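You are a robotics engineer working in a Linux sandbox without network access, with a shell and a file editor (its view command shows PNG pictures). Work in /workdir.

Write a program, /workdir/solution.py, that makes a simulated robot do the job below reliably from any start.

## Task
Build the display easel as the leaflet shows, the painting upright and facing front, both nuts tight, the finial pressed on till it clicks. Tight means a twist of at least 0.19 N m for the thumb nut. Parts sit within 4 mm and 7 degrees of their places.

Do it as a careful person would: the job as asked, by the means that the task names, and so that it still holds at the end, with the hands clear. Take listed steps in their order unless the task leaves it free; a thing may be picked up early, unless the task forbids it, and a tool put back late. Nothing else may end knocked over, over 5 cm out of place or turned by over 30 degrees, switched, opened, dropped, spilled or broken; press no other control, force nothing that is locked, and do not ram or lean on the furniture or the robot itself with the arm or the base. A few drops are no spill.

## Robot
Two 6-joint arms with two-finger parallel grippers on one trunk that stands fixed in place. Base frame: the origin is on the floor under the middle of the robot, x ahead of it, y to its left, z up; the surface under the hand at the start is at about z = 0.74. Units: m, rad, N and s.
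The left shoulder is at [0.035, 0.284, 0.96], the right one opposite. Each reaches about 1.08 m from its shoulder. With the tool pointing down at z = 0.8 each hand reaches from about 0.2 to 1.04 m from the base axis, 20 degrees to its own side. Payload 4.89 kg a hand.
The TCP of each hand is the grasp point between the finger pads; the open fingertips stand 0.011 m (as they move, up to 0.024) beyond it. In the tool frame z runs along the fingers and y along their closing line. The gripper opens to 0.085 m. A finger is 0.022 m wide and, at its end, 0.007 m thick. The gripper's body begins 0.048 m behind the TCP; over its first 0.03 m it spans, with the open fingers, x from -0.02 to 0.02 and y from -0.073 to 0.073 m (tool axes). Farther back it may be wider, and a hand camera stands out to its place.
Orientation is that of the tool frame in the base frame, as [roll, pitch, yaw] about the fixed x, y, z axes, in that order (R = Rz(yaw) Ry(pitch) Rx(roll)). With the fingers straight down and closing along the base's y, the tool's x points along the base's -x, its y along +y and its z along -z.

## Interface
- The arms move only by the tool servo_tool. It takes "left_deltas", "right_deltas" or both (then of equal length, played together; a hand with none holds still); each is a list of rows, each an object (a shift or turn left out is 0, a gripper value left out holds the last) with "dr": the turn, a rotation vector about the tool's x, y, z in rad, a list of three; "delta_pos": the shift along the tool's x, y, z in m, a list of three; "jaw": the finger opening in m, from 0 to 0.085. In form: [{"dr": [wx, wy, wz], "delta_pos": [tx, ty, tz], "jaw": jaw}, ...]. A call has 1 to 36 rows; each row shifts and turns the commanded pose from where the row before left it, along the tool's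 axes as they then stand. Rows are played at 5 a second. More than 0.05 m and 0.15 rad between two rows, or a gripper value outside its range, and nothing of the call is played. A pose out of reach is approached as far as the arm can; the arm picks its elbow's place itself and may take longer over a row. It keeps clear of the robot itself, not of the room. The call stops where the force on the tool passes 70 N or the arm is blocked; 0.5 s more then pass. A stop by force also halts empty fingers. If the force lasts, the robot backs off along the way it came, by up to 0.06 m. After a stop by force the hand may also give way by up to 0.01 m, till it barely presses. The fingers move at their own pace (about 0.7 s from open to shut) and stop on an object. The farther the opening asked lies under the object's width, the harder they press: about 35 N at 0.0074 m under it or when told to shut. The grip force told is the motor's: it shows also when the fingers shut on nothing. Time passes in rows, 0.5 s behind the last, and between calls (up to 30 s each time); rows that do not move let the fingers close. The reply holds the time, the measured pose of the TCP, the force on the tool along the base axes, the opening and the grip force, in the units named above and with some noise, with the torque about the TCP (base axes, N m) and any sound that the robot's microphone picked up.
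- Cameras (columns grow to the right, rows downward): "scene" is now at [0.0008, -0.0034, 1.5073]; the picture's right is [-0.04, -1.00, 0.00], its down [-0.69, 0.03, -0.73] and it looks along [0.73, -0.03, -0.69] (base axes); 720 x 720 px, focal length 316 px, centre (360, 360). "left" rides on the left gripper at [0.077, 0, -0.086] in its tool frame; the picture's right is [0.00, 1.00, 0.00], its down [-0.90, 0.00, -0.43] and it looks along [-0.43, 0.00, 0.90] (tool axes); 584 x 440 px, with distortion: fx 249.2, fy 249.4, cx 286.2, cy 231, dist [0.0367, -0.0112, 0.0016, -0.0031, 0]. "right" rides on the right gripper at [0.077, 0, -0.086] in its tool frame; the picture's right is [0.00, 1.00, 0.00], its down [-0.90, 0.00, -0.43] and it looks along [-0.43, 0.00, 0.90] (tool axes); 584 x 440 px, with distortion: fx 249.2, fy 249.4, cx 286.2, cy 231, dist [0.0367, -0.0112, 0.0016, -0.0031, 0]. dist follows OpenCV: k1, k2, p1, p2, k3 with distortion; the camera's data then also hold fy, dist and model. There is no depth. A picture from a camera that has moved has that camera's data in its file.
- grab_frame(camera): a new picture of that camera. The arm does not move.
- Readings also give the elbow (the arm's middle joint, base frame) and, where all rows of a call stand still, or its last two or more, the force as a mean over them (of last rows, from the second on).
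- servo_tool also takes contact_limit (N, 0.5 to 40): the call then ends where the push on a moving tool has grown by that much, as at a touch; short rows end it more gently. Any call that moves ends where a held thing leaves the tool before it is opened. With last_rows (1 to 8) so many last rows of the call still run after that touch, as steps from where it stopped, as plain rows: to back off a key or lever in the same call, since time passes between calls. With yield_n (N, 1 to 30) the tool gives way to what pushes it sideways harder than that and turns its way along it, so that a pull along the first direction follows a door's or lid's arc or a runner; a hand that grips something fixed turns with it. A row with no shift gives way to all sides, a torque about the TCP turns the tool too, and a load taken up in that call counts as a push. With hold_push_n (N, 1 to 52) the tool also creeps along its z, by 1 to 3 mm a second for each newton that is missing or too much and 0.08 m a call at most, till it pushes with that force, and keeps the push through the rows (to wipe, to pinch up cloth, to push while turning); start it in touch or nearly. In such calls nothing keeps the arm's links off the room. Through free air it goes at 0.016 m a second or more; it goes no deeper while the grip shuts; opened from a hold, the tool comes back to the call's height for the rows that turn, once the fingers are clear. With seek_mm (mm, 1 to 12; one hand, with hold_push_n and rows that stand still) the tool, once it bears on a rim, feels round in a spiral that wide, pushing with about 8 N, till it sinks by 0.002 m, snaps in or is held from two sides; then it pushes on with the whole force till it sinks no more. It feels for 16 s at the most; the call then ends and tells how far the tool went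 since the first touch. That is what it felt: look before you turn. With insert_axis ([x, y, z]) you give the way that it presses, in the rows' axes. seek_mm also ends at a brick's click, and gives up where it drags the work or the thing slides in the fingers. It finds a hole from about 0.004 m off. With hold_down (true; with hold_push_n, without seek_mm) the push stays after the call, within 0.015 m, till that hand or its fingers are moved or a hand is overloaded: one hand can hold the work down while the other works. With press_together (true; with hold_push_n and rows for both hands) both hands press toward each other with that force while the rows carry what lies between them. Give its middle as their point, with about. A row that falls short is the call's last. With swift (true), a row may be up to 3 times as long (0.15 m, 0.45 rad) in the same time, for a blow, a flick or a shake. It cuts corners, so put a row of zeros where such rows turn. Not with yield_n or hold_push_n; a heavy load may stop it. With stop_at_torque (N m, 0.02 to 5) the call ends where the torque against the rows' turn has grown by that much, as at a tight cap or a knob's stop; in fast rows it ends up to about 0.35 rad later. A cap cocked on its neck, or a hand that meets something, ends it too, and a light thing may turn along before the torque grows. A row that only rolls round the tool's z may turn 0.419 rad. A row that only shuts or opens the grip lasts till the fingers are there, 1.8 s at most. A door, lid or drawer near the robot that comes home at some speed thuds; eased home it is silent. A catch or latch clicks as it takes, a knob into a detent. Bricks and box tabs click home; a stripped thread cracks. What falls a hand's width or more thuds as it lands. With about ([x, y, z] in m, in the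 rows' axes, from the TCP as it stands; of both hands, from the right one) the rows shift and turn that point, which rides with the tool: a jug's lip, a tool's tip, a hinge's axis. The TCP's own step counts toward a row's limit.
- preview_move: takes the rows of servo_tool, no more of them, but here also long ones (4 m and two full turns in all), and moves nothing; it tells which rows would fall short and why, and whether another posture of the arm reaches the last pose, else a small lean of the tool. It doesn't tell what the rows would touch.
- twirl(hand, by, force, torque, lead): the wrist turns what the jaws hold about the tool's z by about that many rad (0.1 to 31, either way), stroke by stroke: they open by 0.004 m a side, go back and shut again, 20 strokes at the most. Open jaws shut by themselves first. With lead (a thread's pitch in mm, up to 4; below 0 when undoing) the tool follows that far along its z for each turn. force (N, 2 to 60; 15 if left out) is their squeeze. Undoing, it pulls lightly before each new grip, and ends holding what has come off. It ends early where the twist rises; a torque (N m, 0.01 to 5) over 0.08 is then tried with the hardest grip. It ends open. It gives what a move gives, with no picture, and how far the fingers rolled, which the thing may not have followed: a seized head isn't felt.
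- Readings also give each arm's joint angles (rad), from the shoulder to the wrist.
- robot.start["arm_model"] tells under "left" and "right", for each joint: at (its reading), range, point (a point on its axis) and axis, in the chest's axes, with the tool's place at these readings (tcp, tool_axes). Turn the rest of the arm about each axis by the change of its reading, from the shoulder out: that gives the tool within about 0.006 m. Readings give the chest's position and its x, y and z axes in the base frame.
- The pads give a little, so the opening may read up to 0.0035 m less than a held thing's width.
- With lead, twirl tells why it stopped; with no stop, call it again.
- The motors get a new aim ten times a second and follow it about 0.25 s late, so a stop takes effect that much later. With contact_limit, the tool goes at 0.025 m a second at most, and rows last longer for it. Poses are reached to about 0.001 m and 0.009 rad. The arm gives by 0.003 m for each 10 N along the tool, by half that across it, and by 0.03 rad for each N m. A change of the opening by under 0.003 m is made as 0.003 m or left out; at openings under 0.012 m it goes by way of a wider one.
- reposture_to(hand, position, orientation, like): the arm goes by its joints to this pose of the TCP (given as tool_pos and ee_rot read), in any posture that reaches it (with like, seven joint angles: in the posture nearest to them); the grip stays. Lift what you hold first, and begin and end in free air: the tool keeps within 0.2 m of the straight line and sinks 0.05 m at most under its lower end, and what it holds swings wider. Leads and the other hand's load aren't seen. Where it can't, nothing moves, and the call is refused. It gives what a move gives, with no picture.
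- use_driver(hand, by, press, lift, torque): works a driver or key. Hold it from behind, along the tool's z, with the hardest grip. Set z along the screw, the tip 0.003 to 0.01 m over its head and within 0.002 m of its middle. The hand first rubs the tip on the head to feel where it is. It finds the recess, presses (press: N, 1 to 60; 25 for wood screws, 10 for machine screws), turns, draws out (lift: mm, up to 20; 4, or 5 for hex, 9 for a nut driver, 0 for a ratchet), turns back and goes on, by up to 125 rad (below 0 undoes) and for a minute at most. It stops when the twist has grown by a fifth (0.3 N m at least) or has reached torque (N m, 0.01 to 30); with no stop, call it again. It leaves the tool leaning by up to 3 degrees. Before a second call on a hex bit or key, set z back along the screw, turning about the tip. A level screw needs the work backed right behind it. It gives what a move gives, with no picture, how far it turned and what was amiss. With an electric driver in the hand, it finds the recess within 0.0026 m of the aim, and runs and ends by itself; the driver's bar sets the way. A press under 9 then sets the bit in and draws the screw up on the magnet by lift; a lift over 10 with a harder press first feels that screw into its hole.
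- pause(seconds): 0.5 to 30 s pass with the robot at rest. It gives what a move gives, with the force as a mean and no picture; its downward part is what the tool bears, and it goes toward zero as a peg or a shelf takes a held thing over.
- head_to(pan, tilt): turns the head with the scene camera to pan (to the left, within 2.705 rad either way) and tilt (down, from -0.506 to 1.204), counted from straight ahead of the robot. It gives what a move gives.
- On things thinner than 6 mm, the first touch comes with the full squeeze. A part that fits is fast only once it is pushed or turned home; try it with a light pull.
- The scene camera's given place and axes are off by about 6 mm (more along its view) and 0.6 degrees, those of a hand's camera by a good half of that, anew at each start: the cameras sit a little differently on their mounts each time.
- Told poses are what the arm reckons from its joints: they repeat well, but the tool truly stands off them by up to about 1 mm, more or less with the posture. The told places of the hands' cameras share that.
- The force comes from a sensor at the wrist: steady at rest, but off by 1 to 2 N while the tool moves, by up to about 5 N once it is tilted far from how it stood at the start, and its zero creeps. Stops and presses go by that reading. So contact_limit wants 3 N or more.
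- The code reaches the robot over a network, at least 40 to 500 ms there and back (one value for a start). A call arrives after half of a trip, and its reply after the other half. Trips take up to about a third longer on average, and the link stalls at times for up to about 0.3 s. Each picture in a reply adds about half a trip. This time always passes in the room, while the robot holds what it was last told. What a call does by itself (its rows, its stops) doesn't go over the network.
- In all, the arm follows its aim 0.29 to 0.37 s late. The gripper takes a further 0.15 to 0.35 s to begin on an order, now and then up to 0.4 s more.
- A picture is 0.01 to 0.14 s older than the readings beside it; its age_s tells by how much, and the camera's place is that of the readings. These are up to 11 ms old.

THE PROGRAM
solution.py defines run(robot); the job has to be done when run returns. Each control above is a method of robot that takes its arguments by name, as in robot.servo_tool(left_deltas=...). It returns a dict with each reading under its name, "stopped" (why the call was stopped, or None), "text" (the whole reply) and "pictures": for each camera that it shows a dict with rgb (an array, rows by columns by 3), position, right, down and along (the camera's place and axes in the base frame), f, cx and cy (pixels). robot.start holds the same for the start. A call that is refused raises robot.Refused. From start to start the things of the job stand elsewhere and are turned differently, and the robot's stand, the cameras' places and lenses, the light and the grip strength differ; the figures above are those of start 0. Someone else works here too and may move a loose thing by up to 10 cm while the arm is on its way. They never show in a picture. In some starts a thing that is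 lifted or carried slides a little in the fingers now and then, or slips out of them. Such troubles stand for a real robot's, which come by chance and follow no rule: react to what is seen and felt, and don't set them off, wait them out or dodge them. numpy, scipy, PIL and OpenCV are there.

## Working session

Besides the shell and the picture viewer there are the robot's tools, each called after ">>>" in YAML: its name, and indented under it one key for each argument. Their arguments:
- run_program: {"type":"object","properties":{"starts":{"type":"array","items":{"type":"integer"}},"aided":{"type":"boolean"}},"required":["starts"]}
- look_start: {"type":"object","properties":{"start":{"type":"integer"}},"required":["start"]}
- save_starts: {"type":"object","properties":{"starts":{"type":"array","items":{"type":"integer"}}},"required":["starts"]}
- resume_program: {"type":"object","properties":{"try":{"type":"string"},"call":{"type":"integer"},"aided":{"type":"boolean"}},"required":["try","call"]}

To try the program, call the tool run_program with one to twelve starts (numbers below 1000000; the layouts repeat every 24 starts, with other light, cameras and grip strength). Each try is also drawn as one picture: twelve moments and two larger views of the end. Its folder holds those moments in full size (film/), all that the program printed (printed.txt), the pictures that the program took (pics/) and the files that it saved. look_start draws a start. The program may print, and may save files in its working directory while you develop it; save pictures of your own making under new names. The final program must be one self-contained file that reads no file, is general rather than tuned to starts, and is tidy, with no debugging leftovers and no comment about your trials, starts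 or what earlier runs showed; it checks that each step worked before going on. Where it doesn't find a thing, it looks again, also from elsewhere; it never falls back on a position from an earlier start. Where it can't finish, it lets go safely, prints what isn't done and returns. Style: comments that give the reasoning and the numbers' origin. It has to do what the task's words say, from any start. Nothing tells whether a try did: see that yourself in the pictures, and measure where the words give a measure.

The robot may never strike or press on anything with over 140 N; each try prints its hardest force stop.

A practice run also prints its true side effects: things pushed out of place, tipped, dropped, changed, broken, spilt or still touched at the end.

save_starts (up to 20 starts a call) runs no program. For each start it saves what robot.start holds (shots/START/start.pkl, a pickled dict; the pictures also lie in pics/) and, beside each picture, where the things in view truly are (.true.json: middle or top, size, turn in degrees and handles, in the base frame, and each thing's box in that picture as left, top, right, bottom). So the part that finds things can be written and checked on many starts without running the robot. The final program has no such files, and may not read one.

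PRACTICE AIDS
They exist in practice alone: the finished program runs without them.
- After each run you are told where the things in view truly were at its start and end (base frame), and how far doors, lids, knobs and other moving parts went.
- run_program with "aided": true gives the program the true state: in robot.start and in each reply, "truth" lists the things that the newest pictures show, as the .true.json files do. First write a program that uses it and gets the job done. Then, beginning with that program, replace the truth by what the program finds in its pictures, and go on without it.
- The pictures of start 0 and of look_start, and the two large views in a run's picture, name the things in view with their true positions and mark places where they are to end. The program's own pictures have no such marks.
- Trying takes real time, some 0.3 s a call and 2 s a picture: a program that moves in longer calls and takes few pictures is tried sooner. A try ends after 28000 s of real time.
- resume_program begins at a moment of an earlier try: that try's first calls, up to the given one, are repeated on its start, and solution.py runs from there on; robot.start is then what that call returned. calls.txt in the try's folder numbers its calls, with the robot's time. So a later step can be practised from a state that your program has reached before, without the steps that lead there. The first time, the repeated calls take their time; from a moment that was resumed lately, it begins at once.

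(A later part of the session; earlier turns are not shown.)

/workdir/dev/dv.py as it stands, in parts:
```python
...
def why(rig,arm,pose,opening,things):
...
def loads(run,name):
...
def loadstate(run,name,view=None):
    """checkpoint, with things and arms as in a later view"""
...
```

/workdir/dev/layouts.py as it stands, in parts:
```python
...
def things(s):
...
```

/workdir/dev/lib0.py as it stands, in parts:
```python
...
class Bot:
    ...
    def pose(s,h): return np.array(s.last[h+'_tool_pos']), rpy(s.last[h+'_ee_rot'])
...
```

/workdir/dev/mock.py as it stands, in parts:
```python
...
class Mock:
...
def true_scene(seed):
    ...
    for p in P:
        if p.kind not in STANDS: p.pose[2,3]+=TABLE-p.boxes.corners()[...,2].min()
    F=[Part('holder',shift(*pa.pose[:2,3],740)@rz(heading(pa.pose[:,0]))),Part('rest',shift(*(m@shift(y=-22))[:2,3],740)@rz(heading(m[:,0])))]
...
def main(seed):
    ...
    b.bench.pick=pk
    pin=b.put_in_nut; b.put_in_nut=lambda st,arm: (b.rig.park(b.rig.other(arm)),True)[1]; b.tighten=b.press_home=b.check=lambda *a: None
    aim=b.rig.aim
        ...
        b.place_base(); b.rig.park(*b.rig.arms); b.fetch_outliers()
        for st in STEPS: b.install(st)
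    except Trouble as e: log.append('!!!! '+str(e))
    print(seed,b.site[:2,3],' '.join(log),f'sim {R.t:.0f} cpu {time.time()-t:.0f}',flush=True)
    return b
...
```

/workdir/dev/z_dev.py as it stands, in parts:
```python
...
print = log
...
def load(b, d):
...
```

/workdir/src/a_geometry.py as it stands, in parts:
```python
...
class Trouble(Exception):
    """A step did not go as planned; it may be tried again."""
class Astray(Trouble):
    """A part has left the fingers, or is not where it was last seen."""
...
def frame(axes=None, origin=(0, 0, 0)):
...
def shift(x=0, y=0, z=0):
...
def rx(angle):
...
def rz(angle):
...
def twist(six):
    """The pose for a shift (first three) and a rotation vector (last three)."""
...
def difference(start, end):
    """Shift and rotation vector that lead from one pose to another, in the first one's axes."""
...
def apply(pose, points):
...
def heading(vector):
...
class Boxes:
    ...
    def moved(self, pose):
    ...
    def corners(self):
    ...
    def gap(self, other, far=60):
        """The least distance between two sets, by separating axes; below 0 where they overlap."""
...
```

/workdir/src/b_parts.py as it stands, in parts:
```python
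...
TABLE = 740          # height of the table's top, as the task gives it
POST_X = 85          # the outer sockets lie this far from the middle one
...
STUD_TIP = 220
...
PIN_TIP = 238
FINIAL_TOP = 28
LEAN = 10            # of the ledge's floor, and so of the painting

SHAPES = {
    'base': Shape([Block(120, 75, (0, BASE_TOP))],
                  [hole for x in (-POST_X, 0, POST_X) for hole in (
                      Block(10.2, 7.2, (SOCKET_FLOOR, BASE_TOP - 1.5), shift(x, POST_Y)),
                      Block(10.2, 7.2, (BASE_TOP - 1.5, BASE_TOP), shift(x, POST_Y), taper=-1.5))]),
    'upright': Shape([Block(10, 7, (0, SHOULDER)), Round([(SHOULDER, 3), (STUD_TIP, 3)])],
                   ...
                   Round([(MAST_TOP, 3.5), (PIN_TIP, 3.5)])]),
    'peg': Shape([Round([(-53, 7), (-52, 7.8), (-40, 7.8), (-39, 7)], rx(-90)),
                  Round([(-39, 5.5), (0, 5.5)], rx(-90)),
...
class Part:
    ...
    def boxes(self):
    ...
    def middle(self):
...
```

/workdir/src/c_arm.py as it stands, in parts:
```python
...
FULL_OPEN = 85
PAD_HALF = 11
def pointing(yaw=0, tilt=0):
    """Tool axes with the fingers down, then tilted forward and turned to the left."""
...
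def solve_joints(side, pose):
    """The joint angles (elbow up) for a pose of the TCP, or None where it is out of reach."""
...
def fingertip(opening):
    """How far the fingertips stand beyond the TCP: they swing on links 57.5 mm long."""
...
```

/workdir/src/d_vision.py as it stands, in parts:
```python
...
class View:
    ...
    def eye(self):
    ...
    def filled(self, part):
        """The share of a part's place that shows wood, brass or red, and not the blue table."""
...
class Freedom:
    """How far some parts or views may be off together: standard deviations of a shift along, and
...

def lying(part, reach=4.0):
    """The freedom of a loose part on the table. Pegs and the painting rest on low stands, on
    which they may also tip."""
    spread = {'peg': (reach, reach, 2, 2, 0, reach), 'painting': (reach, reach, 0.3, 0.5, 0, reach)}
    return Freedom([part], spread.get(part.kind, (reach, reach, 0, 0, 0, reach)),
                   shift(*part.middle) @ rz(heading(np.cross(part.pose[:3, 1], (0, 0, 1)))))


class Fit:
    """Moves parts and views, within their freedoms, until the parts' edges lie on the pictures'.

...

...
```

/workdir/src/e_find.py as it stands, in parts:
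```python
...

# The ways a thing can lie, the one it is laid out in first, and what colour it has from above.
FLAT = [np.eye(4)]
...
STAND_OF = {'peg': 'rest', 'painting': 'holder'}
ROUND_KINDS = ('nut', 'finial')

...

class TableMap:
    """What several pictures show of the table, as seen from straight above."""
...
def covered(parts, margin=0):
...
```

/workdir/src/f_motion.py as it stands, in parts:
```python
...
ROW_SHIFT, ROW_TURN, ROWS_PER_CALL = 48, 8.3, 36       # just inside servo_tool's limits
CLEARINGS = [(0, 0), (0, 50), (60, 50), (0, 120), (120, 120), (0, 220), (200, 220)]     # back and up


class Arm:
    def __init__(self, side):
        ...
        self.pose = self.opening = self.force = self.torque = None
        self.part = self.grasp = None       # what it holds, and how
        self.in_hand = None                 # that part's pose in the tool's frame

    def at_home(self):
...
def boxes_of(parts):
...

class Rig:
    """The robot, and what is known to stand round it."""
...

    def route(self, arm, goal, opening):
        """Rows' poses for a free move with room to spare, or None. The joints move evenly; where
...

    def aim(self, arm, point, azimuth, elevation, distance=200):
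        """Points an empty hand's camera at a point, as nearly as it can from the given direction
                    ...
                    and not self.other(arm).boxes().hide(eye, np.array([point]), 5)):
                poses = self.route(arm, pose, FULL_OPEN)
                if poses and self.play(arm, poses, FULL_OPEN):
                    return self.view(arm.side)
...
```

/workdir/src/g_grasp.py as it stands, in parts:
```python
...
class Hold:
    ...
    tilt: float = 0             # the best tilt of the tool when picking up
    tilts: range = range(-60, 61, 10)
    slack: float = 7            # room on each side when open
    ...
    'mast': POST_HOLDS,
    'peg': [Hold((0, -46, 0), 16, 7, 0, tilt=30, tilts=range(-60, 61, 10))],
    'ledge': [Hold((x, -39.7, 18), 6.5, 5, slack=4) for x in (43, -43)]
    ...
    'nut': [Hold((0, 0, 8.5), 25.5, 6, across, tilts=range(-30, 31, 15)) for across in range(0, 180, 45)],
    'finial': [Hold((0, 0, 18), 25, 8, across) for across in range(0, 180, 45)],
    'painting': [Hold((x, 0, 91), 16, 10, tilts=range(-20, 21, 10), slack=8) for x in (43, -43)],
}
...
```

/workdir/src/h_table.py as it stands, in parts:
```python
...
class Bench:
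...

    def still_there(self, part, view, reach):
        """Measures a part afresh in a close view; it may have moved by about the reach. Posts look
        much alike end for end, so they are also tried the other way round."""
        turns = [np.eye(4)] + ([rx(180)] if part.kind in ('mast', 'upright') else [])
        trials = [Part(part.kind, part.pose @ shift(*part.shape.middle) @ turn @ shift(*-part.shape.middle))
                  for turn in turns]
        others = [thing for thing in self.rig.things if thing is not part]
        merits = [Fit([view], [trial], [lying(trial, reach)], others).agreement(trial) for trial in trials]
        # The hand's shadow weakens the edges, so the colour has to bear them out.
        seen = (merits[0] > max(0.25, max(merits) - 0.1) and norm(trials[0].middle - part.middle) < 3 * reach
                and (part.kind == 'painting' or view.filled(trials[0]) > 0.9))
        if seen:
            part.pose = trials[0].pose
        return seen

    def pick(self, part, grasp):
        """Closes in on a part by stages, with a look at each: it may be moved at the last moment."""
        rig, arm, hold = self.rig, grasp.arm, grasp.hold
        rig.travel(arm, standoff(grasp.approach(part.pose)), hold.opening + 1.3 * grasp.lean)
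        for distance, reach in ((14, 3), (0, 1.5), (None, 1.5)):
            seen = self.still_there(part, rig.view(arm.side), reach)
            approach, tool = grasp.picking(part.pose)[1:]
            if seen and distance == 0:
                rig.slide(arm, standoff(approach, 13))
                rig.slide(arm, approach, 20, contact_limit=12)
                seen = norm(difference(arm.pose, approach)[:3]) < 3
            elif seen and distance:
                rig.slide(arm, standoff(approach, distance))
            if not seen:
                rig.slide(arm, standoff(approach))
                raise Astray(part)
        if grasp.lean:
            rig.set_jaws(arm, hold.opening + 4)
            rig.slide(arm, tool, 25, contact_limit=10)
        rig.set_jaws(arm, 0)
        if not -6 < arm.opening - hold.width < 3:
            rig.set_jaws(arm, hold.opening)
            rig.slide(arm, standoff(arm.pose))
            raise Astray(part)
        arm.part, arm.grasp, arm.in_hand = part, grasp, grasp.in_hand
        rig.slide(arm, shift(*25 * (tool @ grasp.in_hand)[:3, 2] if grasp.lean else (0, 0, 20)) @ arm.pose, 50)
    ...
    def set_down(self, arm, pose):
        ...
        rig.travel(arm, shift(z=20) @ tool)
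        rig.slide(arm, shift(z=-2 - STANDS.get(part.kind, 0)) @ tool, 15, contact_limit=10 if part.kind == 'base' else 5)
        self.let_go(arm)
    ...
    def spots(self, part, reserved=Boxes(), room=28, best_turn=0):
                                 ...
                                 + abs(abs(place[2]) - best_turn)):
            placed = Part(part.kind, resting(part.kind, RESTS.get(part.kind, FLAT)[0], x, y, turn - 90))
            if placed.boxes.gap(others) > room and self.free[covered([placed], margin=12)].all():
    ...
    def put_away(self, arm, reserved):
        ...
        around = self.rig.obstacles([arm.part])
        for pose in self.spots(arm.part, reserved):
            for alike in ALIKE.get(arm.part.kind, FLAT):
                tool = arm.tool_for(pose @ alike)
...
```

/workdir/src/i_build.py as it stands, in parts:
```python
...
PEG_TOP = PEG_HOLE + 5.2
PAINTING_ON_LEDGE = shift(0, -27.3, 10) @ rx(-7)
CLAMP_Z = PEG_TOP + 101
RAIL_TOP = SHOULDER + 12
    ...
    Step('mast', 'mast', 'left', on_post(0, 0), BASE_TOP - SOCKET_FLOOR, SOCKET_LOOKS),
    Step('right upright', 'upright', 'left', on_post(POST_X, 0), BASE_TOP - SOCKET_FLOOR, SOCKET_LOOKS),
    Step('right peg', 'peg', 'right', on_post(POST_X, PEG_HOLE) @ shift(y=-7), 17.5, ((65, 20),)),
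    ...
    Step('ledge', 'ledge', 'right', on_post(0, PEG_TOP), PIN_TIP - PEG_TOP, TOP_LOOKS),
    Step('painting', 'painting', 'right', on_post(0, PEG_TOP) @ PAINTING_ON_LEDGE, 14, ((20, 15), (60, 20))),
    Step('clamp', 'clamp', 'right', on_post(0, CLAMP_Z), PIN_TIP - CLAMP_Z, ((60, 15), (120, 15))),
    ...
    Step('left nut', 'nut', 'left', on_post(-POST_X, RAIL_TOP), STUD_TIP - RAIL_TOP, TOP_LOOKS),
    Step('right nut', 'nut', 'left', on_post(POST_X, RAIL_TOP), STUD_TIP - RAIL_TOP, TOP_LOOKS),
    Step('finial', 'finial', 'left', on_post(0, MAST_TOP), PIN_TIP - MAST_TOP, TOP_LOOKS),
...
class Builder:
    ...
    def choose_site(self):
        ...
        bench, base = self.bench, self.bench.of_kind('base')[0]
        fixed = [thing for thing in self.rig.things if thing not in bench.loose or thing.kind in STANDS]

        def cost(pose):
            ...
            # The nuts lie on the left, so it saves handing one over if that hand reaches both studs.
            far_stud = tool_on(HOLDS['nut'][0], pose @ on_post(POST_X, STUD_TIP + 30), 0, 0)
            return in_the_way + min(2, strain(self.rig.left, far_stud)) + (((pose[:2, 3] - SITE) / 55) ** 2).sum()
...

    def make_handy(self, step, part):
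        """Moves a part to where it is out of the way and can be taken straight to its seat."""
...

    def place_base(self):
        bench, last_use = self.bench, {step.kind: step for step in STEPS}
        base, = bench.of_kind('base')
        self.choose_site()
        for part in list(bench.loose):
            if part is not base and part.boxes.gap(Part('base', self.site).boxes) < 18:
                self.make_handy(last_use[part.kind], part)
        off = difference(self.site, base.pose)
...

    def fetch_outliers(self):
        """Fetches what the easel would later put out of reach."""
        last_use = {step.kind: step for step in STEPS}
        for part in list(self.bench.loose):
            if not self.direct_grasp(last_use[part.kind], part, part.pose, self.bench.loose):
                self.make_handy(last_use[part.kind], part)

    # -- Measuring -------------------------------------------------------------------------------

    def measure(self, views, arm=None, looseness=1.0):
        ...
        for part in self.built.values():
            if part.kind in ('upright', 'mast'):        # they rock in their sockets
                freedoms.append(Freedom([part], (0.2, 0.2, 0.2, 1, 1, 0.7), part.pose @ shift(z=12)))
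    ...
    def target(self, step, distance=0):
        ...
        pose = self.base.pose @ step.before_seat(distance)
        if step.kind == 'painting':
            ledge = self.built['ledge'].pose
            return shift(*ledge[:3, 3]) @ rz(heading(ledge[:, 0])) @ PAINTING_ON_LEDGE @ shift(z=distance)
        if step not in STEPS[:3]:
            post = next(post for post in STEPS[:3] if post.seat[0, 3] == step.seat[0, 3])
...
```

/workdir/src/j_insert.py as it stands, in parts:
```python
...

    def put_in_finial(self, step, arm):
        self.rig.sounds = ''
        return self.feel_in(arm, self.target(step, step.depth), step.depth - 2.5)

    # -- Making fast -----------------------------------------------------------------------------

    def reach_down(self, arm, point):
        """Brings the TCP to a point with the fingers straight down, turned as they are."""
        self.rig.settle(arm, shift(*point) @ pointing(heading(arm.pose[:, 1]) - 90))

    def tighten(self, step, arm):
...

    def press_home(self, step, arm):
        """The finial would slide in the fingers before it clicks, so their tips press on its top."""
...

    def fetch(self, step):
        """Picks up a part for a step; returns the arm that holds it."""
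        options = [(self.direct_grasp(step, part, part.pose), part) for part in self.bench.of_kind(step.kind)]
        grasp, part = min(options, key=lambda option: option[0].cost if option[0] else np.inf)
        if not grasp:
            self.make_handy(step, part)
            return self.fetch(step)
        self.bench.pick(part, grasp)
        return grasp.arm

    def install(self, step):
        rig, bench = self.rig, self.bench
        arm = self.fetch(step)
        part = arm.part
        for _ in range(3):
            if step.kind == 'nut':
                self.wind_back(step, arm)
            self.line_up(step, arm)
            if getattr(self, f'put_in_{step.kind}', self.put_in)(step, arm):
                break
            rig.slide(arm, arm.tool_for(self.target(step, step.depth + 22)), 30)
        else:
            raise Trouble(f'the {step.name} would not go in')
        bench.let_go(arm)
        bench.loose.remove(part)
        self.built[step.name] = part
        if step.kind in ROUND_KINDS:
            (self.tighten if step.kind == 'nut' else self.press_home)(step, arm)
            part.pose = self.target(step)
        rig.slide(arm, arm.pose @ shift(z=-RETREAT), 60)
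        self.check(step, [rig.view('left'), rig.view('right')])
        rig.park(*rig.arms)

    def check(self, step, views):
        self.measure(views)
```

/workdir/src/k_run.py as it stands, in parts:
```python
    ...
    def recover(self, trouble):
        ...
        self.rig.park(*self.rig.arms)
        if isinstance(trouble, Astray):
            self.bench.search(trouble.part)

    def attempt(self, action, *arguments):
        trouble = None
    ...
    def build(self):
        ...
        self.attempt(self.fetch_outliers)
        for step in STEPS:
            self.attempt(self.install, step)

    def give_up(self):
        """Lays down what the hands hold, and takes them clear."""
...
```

View /workdir/dev/a.png

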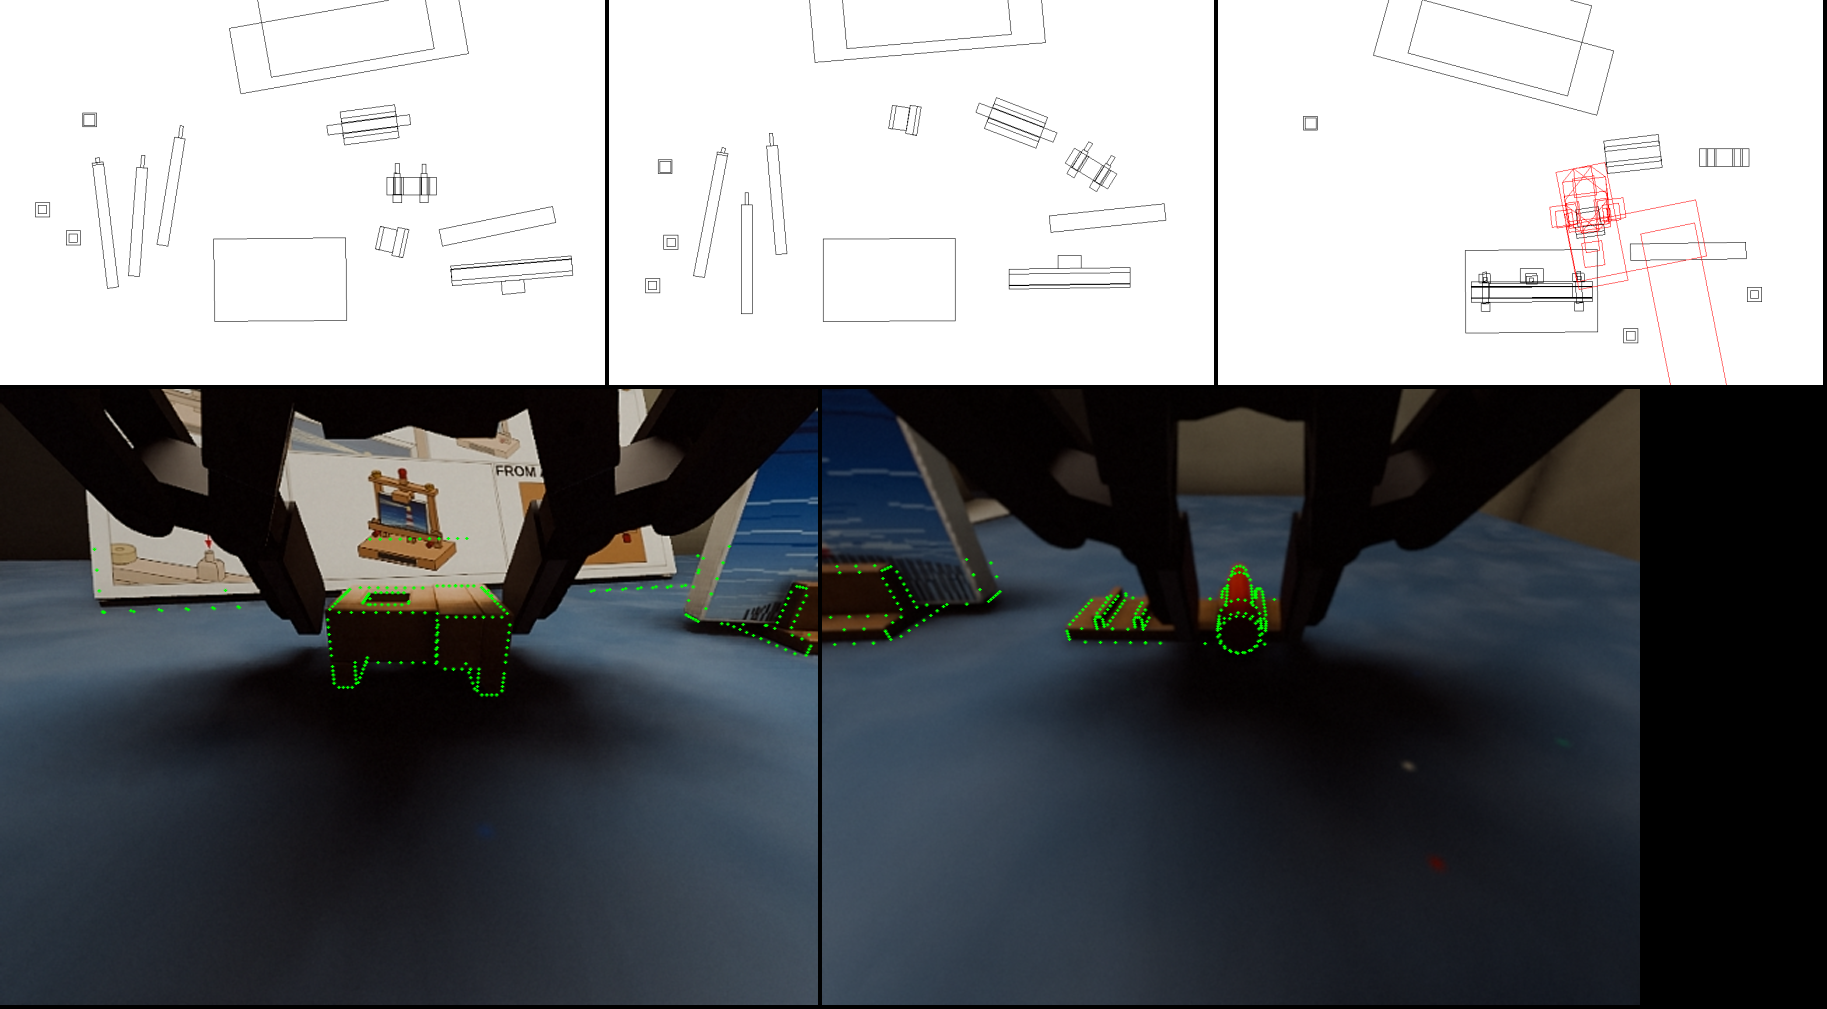

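```bash
cd /workdir/dev; export OMP_NUM_THREADS=1 OPENBLAS_NUM_THREADS=1; sed -n '/\[35\] pick/,/\[76\] pick/p' ../runs/023_start0/log.txt | cut -c1-140; cat > t.py <<'EOF'
from mock import *
b=loadstate('023_start0','painting',393); a=b.rig.right; p=b.bench.of_kind('clamp')[0]
T=[t for t in b.rig.things if t is not p]
print(solve_joints('right',a.pose))
for d in [(0,0,0),(0,0,20),(0,0,50),(0,0,100),(0,0,150),(0,0,200),(0,0,240),(0,-50,50),(0,-100,100),(50,0,100)]:
    print(d,why(b.rig,a,shift(*d)@a.pose,42,T))
g=b.direct_grasp(STEPS[7],p,p.pose); goal=b.target(STEPS[7],STEPS[7].depth+22)@inv(g.in_hand); print(solve_joints('right',goal),why(b.rig,a,goal,42,T), goal[:3,2])
for d in [(0,0,50),(-60,0,50),(0,0,120)]: print(d,why(b.rig,a,shift(*d)@goal,42,T))
# pegs over time
for run in ('023_start2','023_start3'):
  out=[]
  for f in sorted(glob.glob(f'/workdir/runs/{run}/s_*.pkl'),key=os.path.getmtime):
    n=os.path.basename(f)[2:-4]; bb=loads(run,n)
    if 'left peg' in bb.built: out.append((pickle.load(open(f,'rb'))['call'],n,[difference(bb.built[s+' upright'].pose@shift(0,-7,52),bb.built[s+' peg'].pose)[[1,2,3]].round(1).tolist() for s in('left','right')],[difference(bb.base.pose@st.seat,bb.built[st.name].pose)[3].round(1).item() for st in STEPS[:3]]))
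  for o in sorted(out): print(o)
EOF
python t.py;  sed -n '/pick painting/,/done painting/p' ../runs/023_start2/log.txt | cut -c1-140
```

```text
[35] pick nut left 3 [736. 354. 747.] z [ 0.  0. -1.]  t=114
[44]  held 25.8
[48] pick nut left 3 [831. 351. 747.] z [ 0.4  0.4 -0.9]  t=164
[57]  held 25.5
[57] Trouble: no free way for the left arm
[62] pick nut right 0 [715. 350. 747.] z [ 0.4  0.2 -0.9]  t=220
[71]  held 24.1
[76] == done fetch_outliers call 76 t=279
[76] pick upright left 0 [732. 135. 747.] z [-0.2 -0.  -1. ]  t=279
[11.18 68.95 33.82 93.02 89.11  3.64]
(0, 0, 0) m24 fing 6 table, body 11 upright, link 20 upright
(0, 0, 20) m23 fing 26 table, body 11 upright, link 40 upright
(0, 0, 50) m21 fing 39 base, body 12 upright, link 60 base
(0, 0, 100) m16 fing 60 base, body 24 upright, link 60 base
(0, 0, 150) m7 fing 60 base, body 46 upright, link 60 base
(0, 0, 200) reach None
(0, 0, 240) reach None
(0, -50, 50) m28 fing 39 base, body 52 upright, link 60 base
(0, -100, 100) m30 fing 60 base, body 60 base, link 60 base
(50, 0, 100) reach None
[19.68 50.55 30.13 71.33 86.64 18.92] m20 fing 29 mast, body 60 base, link 60 base [-0.17  0.   -0.99]
(0, 0, 50) m3 fing 60 base, body 60 base, link 60 base
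(-60, 0, 50) m31 fing 60 base, body 60 base, link 60 base
(0, 0, 120) reach None
(278, 'leftpeg', [[-0.3, -0.7, 2.5], [-0.0, -1.1, 2.9]], [1.1, 0.1, 0.1])
(315, 'ledge', [[2.6, -2.3, 0.6], [-1.5, -2.2, 1.5]], [0.9, 1.0, 0.7])
(364, 'painting', [[-0.3, -0.5, 4.1], [-0.6, 0.5, 4.7]], [1.0, 1.0, 0.6])
(399, 'clamp', [[-0.6, 1.0, 8.1], [0.2, -0.7, 6.4]], [0.9, 1.3, 0.7])
(452, 'rail', [[-0.5, 1.6, 6.3], [-0.5, -0.7, 3.3]], [1.0, 1.3, 0.8])
(526, 'leftnut', [[-0.9, 1.7, 4.9], [-0.2, -0.9, 2.8]], [0.6, 1.5, 0.7])
(604, 'rightnut', [[-2.4, 0.3, 3.7], [-2.4, -0.6, 2.8]], [0.6, 0.7, 0.2])
(645, 'finial', [[-2.2, -1.7, 5.0], [-2.9, -0.5, 5.5]], [0.3, 1.3, 0.2])
(319, 'leftpeg', [[-0.3, -0.8, 2.9], [-0.2, 0.2, 2.9]], [0.7, -0.3, 0.6])
(370, 'ledge', [[-0.7, -0.6, 5.8], [-1.3, -1.9, 1.8]], [0.8, 0.9, 1.1])
(417, 'painting', [[-0.3, -0.7, 4.2], [-0.5, 0.7, 4.2]], [1.0, 1.1, 0.7])
(447, 'clamp', [[-0.5, 0.7, 8.4], [-0.3, -0.4, 5.5]], [0.8, 1.2, 0.6])
(504, 'rail', [[-0.9, 0.8, 4.6], [-0.8, -0.9, 2.4]], [0.8, 1.1, 0.8])
(579, 'leftnut', [[-2.3, 1.3, 7.6], [-1.3, -1.4, 1.9]], [0.2, 1.4, 1.0])
(639, 'rightnut', [[-3.1, 1.4, 6.7], [-2.7, -2.1, 2.4]], [0.1, 0.6, 0.9])
(679, 'finial', [[-3.6, 1.7, 9.2], [-3.3, -2.3, 5.3]], [0.3, 1.0, -0.1])
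[315] pick painting right 0 [ 975. -332.  797.] z [ 0.1  0.1 -1. ] lean 8 t=576
[326]  held 12.0
[333]  meas painting 0.68 e[2,0,0] hand [-0.1 -0.  -0.7 -1.1 -0.3 -0.1] base [-1.  -0.2 -0.1] 0.63
[339]  meas painting 0.62 e[2,1,1] hand [-0.5 -0.3 -0.4 -0.1  0.2  0. ] base [0.  0.3 0. ] 0.63
[345]  meas painting 0.58 e[2,1,1] hand [-0.  -0.2  0.2 -0.1  0.2  0. ] base [ 0.2  0.1 -0. ] 0.68
[351]  meas painting 0.60 e[2,1,0] hand [-0.1 -0.   0.1 -0.   0.1  0. ] base [ 0.2  0.  -0. ] 0.66
[357]  meas painting 0.55 e[2,0,1] hand [ 0.1  0.  -0.1 -0.   0.   0. ] base [-0.  -0.1 -0. ] 0.65
[358]  push short 1.1 dF [-1.1 -0.1  4.4]
[362]  meas painting 0.74 e[0,-1,-1] hand  base [0.1 0.  0. ] 0.65
[362]  check painting [ 3.  -0.9 -1.5  1.7  0.2 -0.5] fill [0.39, 0.96]
[364] == done painting call 364 t=642
```

```bash
cd /workdir; for s in 2 6; do grep -n "left the tool" runs/023_start$s/log.txt; done; sed -n 54,59p runs/023_start2/calls.txt; sed -n 41,46p runs/023_start6/calls.txt; grep -B3 -A3 "left the tool" runs/012_start6/printed.txt | cut -c1-150; sed -n 22,30p runs/012_start6/calls.txt;  sed -n 22,30p runs/023_start6/calls.txt; grep -E "pick base|held" runs/023_start6/log.txt | head -3; cat dev/layouts.py | head -20
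```

```text
11:[57] STOP stopped in row 7 (left hand): the held thing left the tool; the commanded pose is now the measured one
8:[44] STOP stopped in row 2 (left hand): the held thing left the tool; the commanded pose is now the measured one
54 137.0 s grab_frame
55 138.4 s servo_tool
56 139.7 s servo_tool
57 141.8 s servo_tool
58 146.4 s servo_tool
59 149.3 s servo_tool
41 132.4 s servo_tool
42 132.8 s grab_frame
43 134.7 s servo_tool
44 136.3 s servo_tool
45 140.8 s servo_tool
46 143.8 s servo_tool
[14] == done survey call 14 t=36
[14] pick base right 0 [810. -20. 756.] z [ 0.5 -0.2 -0.8]  t=36
[22]  held 42.8
[23] STOP stopped in row 14 (right hand): the held thing left the tool; the commanded pose is now the measured one
Trouble: the base is not where it should be
[32] pick base right 0 [784.  -8. 756.] z [ 0.6 -0.  -0.8]  t=107
[40]  held 42.8
22 80.4 s servo_tool
23 84.3 s servo_tool
24 88.8 s servo_tool
25 91.8 s servo_tool
26 92.2 s grab_frame
27 96.8 s servo_tool
28 97.2 s grab_frame
29 103.2 s servo_tool
30 103.5 s grab_frame
22 79.9 s servo_tool
23 81.4 s servo_tool
24 90.0 s servo_tool
25 91.5 s servo_tool
26 94.2 s servo_tool
27 96.1 s servo_tool
28 97.7 s servo_tool
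29 102.8 s servo_tool
30 106.7 s servo_tool
[14] pick base right 0 [810. -20. 756.] z [ 0.5 -0.2 -0.8]  t=36
[23]  held 42.8
[44] STOP stopped in row 2 (left hand): the held thing left the tool; the commanded pose is now the measured one
import json,glob,numpy as np,cv2
def things(s):
    th={}
    for c in ['scene','left','right']:
        try: d=json.load(open(f'/workdir/shots/{s}/pics/000_{c}.true.json'))
        except Exception as e: continue
        for t in d['things']:
            th[(t['name'],tuple(t['centre']))]=t
    return list(th.values())
if __name__=='__main__':
    ims=[]
    for s in range(24):
        im=np.full((260,480,3),255,np.uint8)
        P=lambda x,y:(int((0.6-y)*400-20),int((1.2-x)*400))
        for t in things(s):
            a=np.radians(t['yaw']); u=np.array([np.cos(a),np.sin(a)]); v=np.array([-u[1],u[0]])
            sz=t['size']; 
            L,W=(sz[0],sz[2]) if t['tilt']==90 else sz[:2]
            c=np.array(t['centre'][:2])
            pts=np.array([P(*(c+i*L/2*u+j*W/2*v)) for i,j in[(1,1),(1,-1),(-1,-1),(-1,1)]])
```

```bash
cd /workdir; python - <<'EOF'
def edit(p, *pairs):
    s=open(p).read()
    for a,b in pairs:
        if isinstance(a,tuple):
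            i=s.index(a[0]); j=s.index(a[1],i) if a[1] else len(s); s=s[:i]+b+s[j:]
        else:
            assert s.count(a)==1,(p,a,s.count(a)); s=s.replace(a,b)
    open(p,'w').write(s)
open('dev/ed.py','w').write('''def edit(p, *pairs):
    s=open(p).read()
    for a,b in pairs:
        if isinstance(a,tuple):
            i=s.index(a[0]); j=s.index(a[1],i) if a[1] else len(s); s=s[:i]+b+s[j:]
        else:
            assert s.count(a)==1,(p,a,s.count(a)); s=s.replace(a,b)
    open(p,'w').write(s)
''')
edit('src/d_vision.py',(("def lying(part","class Fit"),'''def lying(part, reach=4.0):
    """The freedom of a loose part on the table. Pegs and the painting can tip a little on their stands."""
    height, tip = (0.3, 0.7) if part.kind in ('peg', 'painting') else (0, 0)
    return Freedom([part], (reach, reach, height, tip, 0, reach),
                   shift(*part.middle) @ rz(heading(np.cross(part.pose[:3, 0], (0, 0, 1)))) @ rz(90)
                   if tip else shift(*part.middle))


'''))
edit('src/d_vision.py',("""    return Freedom([part], (reach, reach, height, tip, 0, reach),
                   shift(*part.middle) @ rz(heading(np.cross(part.pose[:3, 0], (0, 0, 1)))) @ rz(90)
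                   if tip else shift(*part.middle))
""","""    return Freedom([part], (reach, reach, height, tip, 0, reach), shift(*part.middle) @ rz(heading(part.pose[:, 0])))
"""))
edit('src/e_find.py',(("# The ways a thing can lie","class TableMap"),'''# The ways a thing can lie, the one it is laid out in first. Stands raise the pegs and the painting.
FLAT = [np.eye(4)]
POST_RESTS = [rx(-90), rx(-90) @ rz(90)]
RESTS = {'upright': POST_RESTS, 'mast': POST_RESTS, 'finial': [np.eye(4), rx(105), rx(180)],
         'ledge': [np.eye(4), rx(90), rx(180)], 'clamp': [np.eye(4), rx(90), rx(180), rx(-90)],
         'peg': [shift(z=3), rx(-3.3)], 'painting': [shift(z=6), np.eye(4)]}
COLOURS = {'peg': 'red', 'finial': 'red', 'painting': 'pale', 'leaflet edge': 'pale'}     # from above
STAND_OF = {'peg': 'rest', 'painting': 'holder'}
ROUND_KINDS = ('nut', 'finial')


def resting(kind, rest, x, y, yaw):
    """The pose of a thing that lies with its middle over (x, y)."""
    shape = SHAPES[kind]
    turned = rz(yaw) @ frame(rest[:3, :3]) @ shift(*-shape.middle)
    return shift(x, y, TABLE + rest[2, 3] - shape.boxes.moved(turned).corners()[..., 2].min()) @ turned


'''))
edit('src/f_motion.py',
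("CLEARINGS = [(0, 0), (0, 50), (60, 50), (0, 120), (120, 120), (0, 220), (200, 220)]     # back and up\n",""),
("""        self.part = self.grasp = None       # what it holds, and how
""","""        self.part = self.grasp = None       # what it holds, and how
        self.source = None                  # the pose from which it took that part
"""),
("class Rig:",'''class Route:
    """Plans a free move of one arm. Each way of doing so gives the rows' poses, or None."""

    CLEARINGS = [(0, 0), (0, 50), (60, 50), (0, 120), (120, 120), (0, 220), (200, 220)]     # back and up

    def __init__(self, arm, goal, opening, obstacles):
        self.arm, self.goal, self.opening, self.obstacles = arm, goal, max(opening, arm.opening), obstacles
        self.ends = [(pose[:3, 3], max(self.room(pose), -20)) for pose in (arm.pose, goal)]

    def room(self, pose):
        arm = self.arm
        load = arm.part.shape.boxes.moved(pose @ arm.in_hand).gap(self.obstacles) if arm.part else np.inf
        return min(load, arm.clearance(pose, self.opening, self.obstacles))

    def fits(self, poses):
        """The ends may lie close to things; away from them, 15 mm of room are asked for."""
        return poses is not None and all(
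            self.room(pose) >= min(15, *(free - 1 + 0.1 * norm(pose[:3, 3] - end) for end, free in self.ends))
            for pose in poses)

    def plain(self):
        """Where the direct way is blocked, the hand first draws clear, comes in last, or goes by its home."""
        arm, goal = self.arm, self.goal

        def clearings(end):
            poses = (shift(-back, 0, up) @ end for back, up in self.CLEARINGS)
            return [pose for pose in poses if self.fits(arm.path(end, pose, straight=True))]

        pairs = sorted(itertools.product(clearings(arm.pose), clearings(goal)),
                       key=lambda pair: norm(pair[0] - arm.pose) + norm(pair[1] - goal))
        for by_home, (first, last) in itertools.product((False, True), pairs):
            legs = [arm.path(*leg) for leg in itertools.pairwise([first, *[arm.home][:by_home], last])]
            if all(map(self.fits, legs)):
                return [*arm.path(arm.pose, first, straight=True), *itertools.chain(*legs),
                        *arm.path(last, goal, straight=True), goal]
        return None

    def winding(self):
        """Grows two trees of short random steps, one from each end, until they can be joined."""
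        arm, random = self.arm, np.random.default_rng(0)
        trees = [[arm.pose]], [[self.goal]]
        for turn in range(600):
            tree, facing = trees[turn % 2], trees[1 - turn % 2]
            stops = tree[random.integers(len(tree))]
            swing = twist(np.r_[0, 0, 0, random.normal(0, (8, 8, 20))])
            pose = arm.home if random.random() < 0.15 else shift(*random.normal((-20, 0, 25), 50)) @ stops[-1] @ swing
            if self.fits(arm.path(stops[-1], pose)):
                tree.append([*stops, pose])
                nearest = min(facing, key=lambda others: norm(difference(pose, others[-1])))
                if self.fits(arm.path(pose, nearest[-1])):
                    stops = (tree[-1] + nearest[::-1])[::-1 if turn % 2 else 1]
                    return [*itertools.chain(*(arm.path(*leg) for leg in itertools.pairwise(stops))), self.goal]
        return None


class Rig:'''),
(("    def route(self, arm, goal, opening):","    def aim("),'''    def route(self, arm, goal, opening=0):
        return Route(arm, goal, opening, self.obstacles([arm.part]) + self.other(arm).boxes())

    def travel(self, arm, goal, opening=None):
        poses = self.route(arm, goal, opening or 0).plain()
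        if not poses:
            if not self.other(arm).part:
                self.park(self.other(arm))
            route = self.route(arm, goal, opening or 0)
            poses = route.plain() or route.winding()
        if not poses:
            raise Trouble(f'no free way for the {arm.side} arm')
        if not self.play(arm, poses, opening):
            raise Trouble(f'the {arm.side} arm was stopped on its way')

    def park(self, *arms):
        """Takes some arms home; one that is hemmed in by the other goes second."""
        for plan, arm in itertools.product((Route.plain, Route.plain, Route.winding), arms):
            if not arm.at_home():
                self.play(arm, plan(self.route(arm, arm.home)) or [])

'''),
("poses = self.route(arm, pose, FULL_OPEN)\n","poses = self.route(arm, pose, FULL_OPEN).plain()\n"))

edit('src/g_grasp.py',
("tilts: range = range(-60, 61, 10)","tilts: range = range(-60, 61, 5)"),
("'peg': [Hold((0, -46, 0), 16, 7, 0, tilt=30, tilts=range(-60, 61, 10))],","'peg': [Hold((0, -46, 0), 16, 6.4, 0, tilt=30)],"),
("across) for across in range(0, 180, 45)],\n    'painting'","across, tilts=range(-60, 61, 10)) for across in range(0, 180, 45)],\n    'painting'"),
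)
edit('src/h_table.py',
(("    def still_there","        if grasp.lean:"),'''    def still_there(self, part, view, reach):
        """Measures a part afresh in a close view; it may have moved by about the reach. The hand's
        shadow weakens the edges: weak ones move nothing, and the colour has to bear them out."""
        trial = Part(part.kind, part.pose)
        others = [thing for thing in self.rig.things if thing is not part]
        agreement = Fit([view], [trial], [lying(trial, reach)], others).agreement(trial)
        if agreement < 0.15 or norm(trial.middle - part.middle) > 3 * reach:
            return False
        if agreement > SURE:
            part.pose = trial.pose
        return part.kind == 'painting' or view.filled(trial) > 0.9

    def right_way_round(self, post, view):
        """Seen from afar, a post looks much alike end for end."""
        others = [thing for thing in self.rig.things if thing is not post]
        trials = [Part(post.kind, post.pose @ shift(*post.shape.middle) @ rx(turn) @ shift(*-post.shape.middle))
                  for turn in (0, 180)]
        as_known, reversed_ = (Fit([view], [trial], [lying(trial, 3)], others).agreement(trial) for trial in trials)
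        return as_known > reversed_ - 0.15

    def pick(self, part, grasp):
        """Closes in on a part by stages, with a look at each: it may be moved at the last moment."""
        rig, arm, hold = self.rig, grasp.arm, grasp.hold
        rig.travel(arm, standoff(grasp.approach(part.pose)), hold.opening + 1.3 * grasp.lean)
        view = rig.view(arm.side)
        seen = self.still_there(part, view, 3) and (part.kind not in POST_KINDS or self.right_way_round(part, view))
        if seen:
            rig.slide(arm, standoff(grasp.approach(part.pose), 14))
            seen = self.still_there(part, rig.view(arm.side), 1.5)
        approach, tool = grasp.picking(part.pose)[1:]
        if seen:
            rig.slide(arm, standoff(approach, 13))
            rig.slide(arm, approach, 20, contact_limit=12)
            seen = norm(difference(arm.pose, approach)[:3]) < 3 and self.still_there(part, rig.view(arm.side), 1.5)
        if not seen:
            rig.slide(arm, standoff(approach))
            raise Astray(part)
'''),
("arm.part, arm.grasp, arm.in_hand = part, grasp, grasp.in_hand","arm.part, arm.grasp, arm.in_hand, arm.source = part, grasp, grasp.in_hand, tool @ grasp.in_hand"),
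("shift(z=-2 - STANDS.get(part.kind, 0)) @ tool","shift(z=-2) @ tool"),
("RESTS.get(part.kind, FLAT)[0], x, y","RESTS.get(part.kind, FLAT)[part.kind in STAND_OF], x, y"),
("""        for pose in self.spots(arm.part, reserved):
            for alike""","""        near = [arm.source] if norm(arm.source[:3, 3] - arm.part.pose[:3, 3]) < 40 else []
        for pose in itertools.chain(near, self.spots(arm.part, reserved)):
            for alike"""),
)
edit('src/e_find.py',("ROUND_KINDS = ('nut', 'finial')","POST_KINDS, ROUND_KINDS = ('upright', 'mast'), ('nut', 'finial')"))
edit('src/i_build.py',
("thing.kind in STANDS]","thing.kind in STAND_OF]"),
("pose @ on_post(POST_X, STUD_TIP + 30), 0, 0)","pose @ on_post(POST_X + 10, STUD_TIP + 30) @ shift(y=10), 0, 0)"),
(("    def make_handy","    def place_base"),'''    def make_handy(self, part, step=None):
        """Moves a part to where it is out of the way and can be taken straight to its seat.
        Tells whether there was a way to."""
        step = step or next(step for step in STEPS if step.kind == part.kind and step.name not in self.built)
        spots = itertools.islice(self.bench.spots(part, Part('base', self.site).boxes), 300)
        return self.bench.shift_to(part, (pose for pose in spots if self.direct_grasp(step, part, pose)))

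    def free_up(self, part, step=None):
        """Makes a part handy, or else one of the neighbours that keep the fingers from it."""
        gaps = {other: other.boxes.gap(part.boxes) for other in self.bench.loose
                if other is not part and other.kind not in ('base', 'painting')}
        neighbours = sorted((other for other in gaps if gaps[other] < 25), key=gaps.get)
        if not (self.make_handy(part, step) or any(map(self.make_handy, neighbours))):
            raise Trouble(f'no way to move the {part.kind}')

'''),
("""        bench, last_use = self.bench, {step.kind: step for step in STEPS}
""","""        bench = self.bench
"""),
("""            if part is not base and part.boxes.gap(Part('base', self.site).boxes) < 18:
                self.make_handy(last_use[part.kind], part)""","""            while part is not base and part.boxes.gap(Part('base', self.site).boxes) < 18:
                self.free_up(part)"""),
(("    def fetch_outliers","    # -- Measuring"),'''    def fetch_outliers(self):
        """Fetches what the easel would later put out of reach."""
        for part in list(self.bench.loose):
            steps = [step for step in STEPS if step.kind == part.kind]
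            if not any(self.direct_grasp(step, part, part.pose, self.bench.loose) for step in steps):
                self.make_handy(part)

'''),
("part.kind in ('upright', 'mast'):   ","part.kind in POST_KINDS:     "),
(("        if step.kind == 'painting':\n            ledge","        if step not in STEPS[:3]"),""),
("PAINTING_ON_LEDGE = shift(0, -27.3, 10) @ rx(-7)\n",""),
("on_post(0, PEG_TOP) @ PAINTING_ON_LEDGE, 14,","on_post(0, PEG_TOP + 9) @ shift(y=-27.6) @ rx(-7), 14,\n        "),
)
edit('src/j_insert.py',
(("    def put_in_finial","    # -- Making fast"),'''    def put_in_finial(self, step, arm):
        """The posts have play in their sockets, so the finial also serves to draw them upright."""
        self.rig.sounds = ''
        if not self.feel_in(arm, self.target(step, step.depth), step.depth - 2.5):
            return False
        self.rig.settle(arm, arm.tool_for(self.base.pose @ step.before_seat(1) @ shift(y=0.5)))
        self.built['mast'].pose = self.base.pose @ on_post(0, 0)
        return True

'''),
("    def press_home",'''    def snug_pegs(self):
        """Turning the nuts rocks the uprights, which works the pegs out by 2 or 3 mm. The shut
        fingers' upper edge pushes each one back, until the easel itself starts to give way."""
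        rig, arm = self.rig, self.rig.right
        for step in STEPS[3:5]:
            head = apply(self.base.pose @ step.seat, (0, -PEG_HEAD, -4))       # a peg droops in its hole
            touch = shift(*head) @ pointing(heading(self.base.pose[:, 1]), 45) @ shift(-PAD_HALF, 0, -fingertip(0))
            way = self.base.pose[:3, 1]
            rig.travel(arm, shift(*-15 * way) @ touch, 0)
            rig.settle(arm, shift(*-8 * way) @ touch)
            free = rig.steady_force(arm)
            for distance in (0, 1.5, 3, 4.5):
                rig.slide(arm, shift(*distance * way) @ touch, 10, contact_limit=8)
                if (free - rig.steady_force(arm)) @ way > 2:
                    break
            rig.slide(arm, shift(*-15 * way) @ touch, 30)
        rig.park(arm)

    def press_home'''),
(("    def fetch(self, step)",None),'''    def fetch(self, step):
        """Picks up a part for a step; returns the arm that holds it."""
        for _ in range(4):
            options = [(self.direct_grasp(step, part, part.pose), part) for part in self.bench.of_kind(step.kind)]
            grasp, part = min(options, key=lambda option: option[0].cost if option[0] else np.inf)
            if grasp:
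                self.bench.pick(part, grasp)
                return grasp.arm
            self.free_up(part, step)
        raise Trouble(f'no grasp for the {step.name}')

    def check(self, step, views):
        """Whether a part that was let go sits in its place; raises if it is not there at all."""
        rig, part = self.rig, self.built[step.name]
        for further in (False, True):
            if further:
                rig.park(*rig.arms)
                views = list(filter(None, (rig.aim(arm, part.middle, -arm.sign * 50, 25) for arm in rig.arms)))
            seen = self.measure(views, looseness=1 + further).agreement(part) > 0.25
            off = difference(self.target(step), part.pose)
            if seen and norm(off[:3]) < 3.5 and norm(off[3:]) < 6:
                return True
        if not seen:
            raise Astray(part)
        return False

    def release(self, step, arm):
        """Lets go of a part in its place and makes it fast; takes hold again if it does not sit right."""
        rig, part = self.rig, arm.part
        self.bench.let_go(arm)
        self.bench.loose.remove(part)
        self.built[step.name] = part
        if step.kind in ROUND_KINDS:
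            (self.tighten if step.kind == 'nut' else self.press_home)(step, arm)
            part.pose = self.target(step)
        rig.slide(arm, arm.pose @ shift(z=-RETREAT), 60)
        if self.check(step, [rig.view('left'), rig.view('right')]) or step.kind in ROUND_KINDS:
            return True
        tool = arm.tool_for(part.pose)
        rig.travel(arm, tool @ shift(z=-RETREAT), arm.grasp.hold.opening)
        rig.slide(arm, tool, 20, contact_limit=8)
        rig.set_jaws(arm, 0)
        arm.part = self.built.pop(step.name)
        self.bench.loose.append(part)
        return False

    def install(self, step):
        if step.name in self.built:
            raise Trouble(f'the {step.name} is on, but not fast')
        arm = self.fetch(step)
        for _ in range(3):
            if step.kind == 'nut':
                self.wind_back(step, arm)
            self.line_up(step, arm)
            if getattr(self, f'put_in_{step.kind}', self.put_in)(step, arm) and self.release(step, arm):
                return self.rig.park(*self.rig.arms)
            self.rig.slide(arm, arm.tool_for(self.target(step, step.depth + 22)), 30)
        raise Trouble(f'the {step.name} would not go in')
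'''))
edit('src/b_parts.py',("FINIAL_TOP = 28\n","FINIAL_TOP = 28\nPEG_HEAD = 53        # from a peg's shoulder to its outer end\n"),("[(-53, 7), (-52","[(-PEG_HEAD, 7), (-52"))
edit('src/k_run.py',
("""        if isinstance(trouble, Astray):
""","""        if isinstance(trouble, Astray):
            if trouble.part in self.built.values():
                self.bench.loose.append(self.built.popitem()[1])
"""),
("""        for step in STEPS:
            self.attempt""","""        for step in STEPS:
            if step.kind == 'finial':
                self.attempt(self.snug_pegs)
            self.attempt"""))
edit('dev/mock.py',("p.kind not in STANDS","p.kind not in STAND_OF"),("b.tighten=b.press_home=b.check=lambda *a: None","b.tighten=b.press_home=b.check=b.bench.right_way_round=lambda *a: True"),
("for st in STEPS: b.install(st)","for st in STEPS:\n            if st.kind=='finial': b.snug_pegs()\n            b.install(st)"))
EOF
grep -n "STANDS" -r src dev/*.py | head; export OMP_NUM_THREADS=1 OPENBLAS_NUM_THREADS=1; dev/mk.sh "ATTEMPTS=3"; cd dev; (timeout 570 python mock.py $(seq 0 11) > o1.txt 2>&1 &  timeout 570 python mock.py $(seq 12 23) > o2.txt 2>&1; wait); cat o1.txt o2.txt | awk '{print $1,$2,$3,NF-19, $(NF-2),$NF}' | tr '\n' ';'; grep  '!!!!' o1.txt o2.txt; grep -c NOAIM o1.txt o2.txt
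```

```text
1877 solution.py
0 [720. -20.] 1 654 21;1 [710. 20.] 4 693 24;2 [690. -10.] 3 688 25;3 [700. 0.] 4 702 25;4 [710. 20.] 2 674 22;5 [690. -10.] 3 712 26;6 [690. -10.] 1 660 20;7 [710. 20.] 2 672 20;8 [710. 20.] 1 651 21;9 [710. 20.] 3 675 23;10 [710. 20.] 4 699 27;11 [720. 40.] 2 681 24;12 [720. 40.] 2 661 22;13 [710. 20.] 1 631 20;14 [720. 60.] 2 648 21;15 [710. 20.] 2 680 24;16 [710. 20.] 3 685 23;17 [710. 20.] 3 696 27;18 [710. 20.] 3 705 27;19 [690. -10.] 3 693 26;20 [700. 10.] 5 710 25;21 [720. 40.] 3 683 24;22 [710. 20.] 3 693 27;23 [710. 20.] 3 702 25;o1.txt:0
o2.txt:0
```

```bash
cd /workdir/dev; cat > mc.py <<'EOF'
# displacement Monte Carlo: shift the part about to be used and see whether a plan remains
from mock import *
import dv, copy
def make(seed,rng):
    R=Mock(seed); b=Builder(R); P,F=true_scene(seed)
    for p in P: p.pose=shift(*rng.normal(0,1,2),0)@shift(*p.middle)@rz(rng.normal(0,1))@shift(*-p.middle)@p.pose
    b.rig.things=P+F+[Part('leaflet',shift(1150,0,740)@rz(-90))]; b.bench.loose=list(P); b.bench.free=(GRID_X>600)&(abs(GRID_Y)<600)
    return b
class FF:
    def agreement(s,p): return 1
dv.Fit=lambda *a,**k: FF(); Rig.view=lambda s,c,picture=None:1; Bench.still_there=Bench.right_way_round=lambda *a:True; Builder.measure=lambda *a,**k: FF()
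Builder.tighten=Builder.press_home=Builder.check=lambda *a:True; Builder.put_in_nut=lambda s,st,arm:(s.rig.park(s.rig.other(arm)),True)[1]
_pick=Bench.pick
def pk(s,part,g): s.rig.robot.width=g.hold.width; _pick(s,part,g)
Bench.pick=pk
def clone(b):
    st=b.rig.robot.start; memo={id(st):st}
    for sh in SHAPES.values(): memo[id(sh)]=sh
    for hs in HOLDS.values():
        for h in hs: memo[id(h)]=h
    return copy.deepcopy(b,memo)
def displace(b,kind,rng):
    p=rng.choice(b.bench.of_kind(kind)); others=boxes_of(t for t in b.rig.things if t is not p)
    for _ in range(100):
        a=rng.uniform(0,360); q=Part(kind,shift(*rz(a)[:3,0]*rng.uniform(50,100))@p.pose)
        if kind=='peg': q.pose=resting('peg',RESTS['peg'][1],*q.middle[:2],heading(q.pose[:,0]))
        if q.boxes.gap(others)>8 and b.bench.free[covered([q],5)].all() and q.middle[0]<1080: p.pose=q.pose; return p
def tryit(b,seed,name,kind,f,rng,K):
    for k in range(K):
        c=clone(b); p=displace(c,kind,rng)
        if p is None: continue
        if kind in('upright','peg','nut') and name!='base':
            pass
        snap=pickle.dumps((name,[(t.kind,t.pose) for t in c.rig.things],[c.rig.things.index(x) for x in c.bench.loose],{n:c.rig.things.index(x) for n,x in c.built.items()},c.site,c.rig.things.index(p))); m=p.middle; h=heading(p.pose[:,0]); t=time.time()
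        try: f(c); print('ok',seed,name,f'{time.time()-t:.0f}',flush=True)
        except Trouble as e:
            print('FAIL',seed,name,k,m.round(),round(h),e,f'{time.time()-t:.0f}s',flush=True); open(f'/workdir/dev/fails/{seed}_{name.replace(" ","")}_{k}.pkl','wb').write(snap)
def restore(f):
    name,T,loose,built,site,ip=pickle.load(open(f'/workdir/dev/fails/{f}.pkl','rb')); b=make(0,np.random.default_rng(0)); T=b.rig.things=[Part(*t) for t in T]; b.bench.loose=[T[i] for i in loose]; b.built={k:T[i] for k,i in built.items()}; b.site=site
    if name!='base': b.base=[t for t in T if t.kind=='base'][0]
    for a in b.rig.arms: a.pose=b.rig.robot.P[a.side]=a.home
    return b,T[ip],name
if __name__=='__main__':
  os.makedirs('/workdir/dev/fails',exist_ok=True); K=int(sys.argv[1])
  for seed in map(int,sys.argv[2:]):
    rng=np.random.default_rng(seed); b=make(seed,rng)
    try:
        b.rig.park(*b.rig.arms)
        tryit(b,seed,'base','base',lambda c:c.place_base(),rng,K)
        b.place_base(); b.fetch_outliers()
        for st in STEPS:
            if st.name in('mast','right upright','left peg','ledge','clamp','rail','right nut','finial'): tryit(b,seed,st.name,st.kind,lambda c:c.install(st),rng,K)
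            if st.kind=='finial': b.snug_pegs()
            b.install(st)
    except Trouble as e: print('FAIL plain',seed,e,flush=True)
EOF
export OMP_NUM_THREADS=1 OPENBLAS_NUM_THREADS=1; nohup nice -n 10 python mc.py 3 $(seq 0 23) > mc1.txt 2>&1 &
sleep 100; cat /workdir/dev/mc1.txt | tail -5
```

```text
ok 1 mast 1
ok 1 mast 4
ok 1 right upright 2
ok 1 right upright 4
ok 1 right upright 2
```

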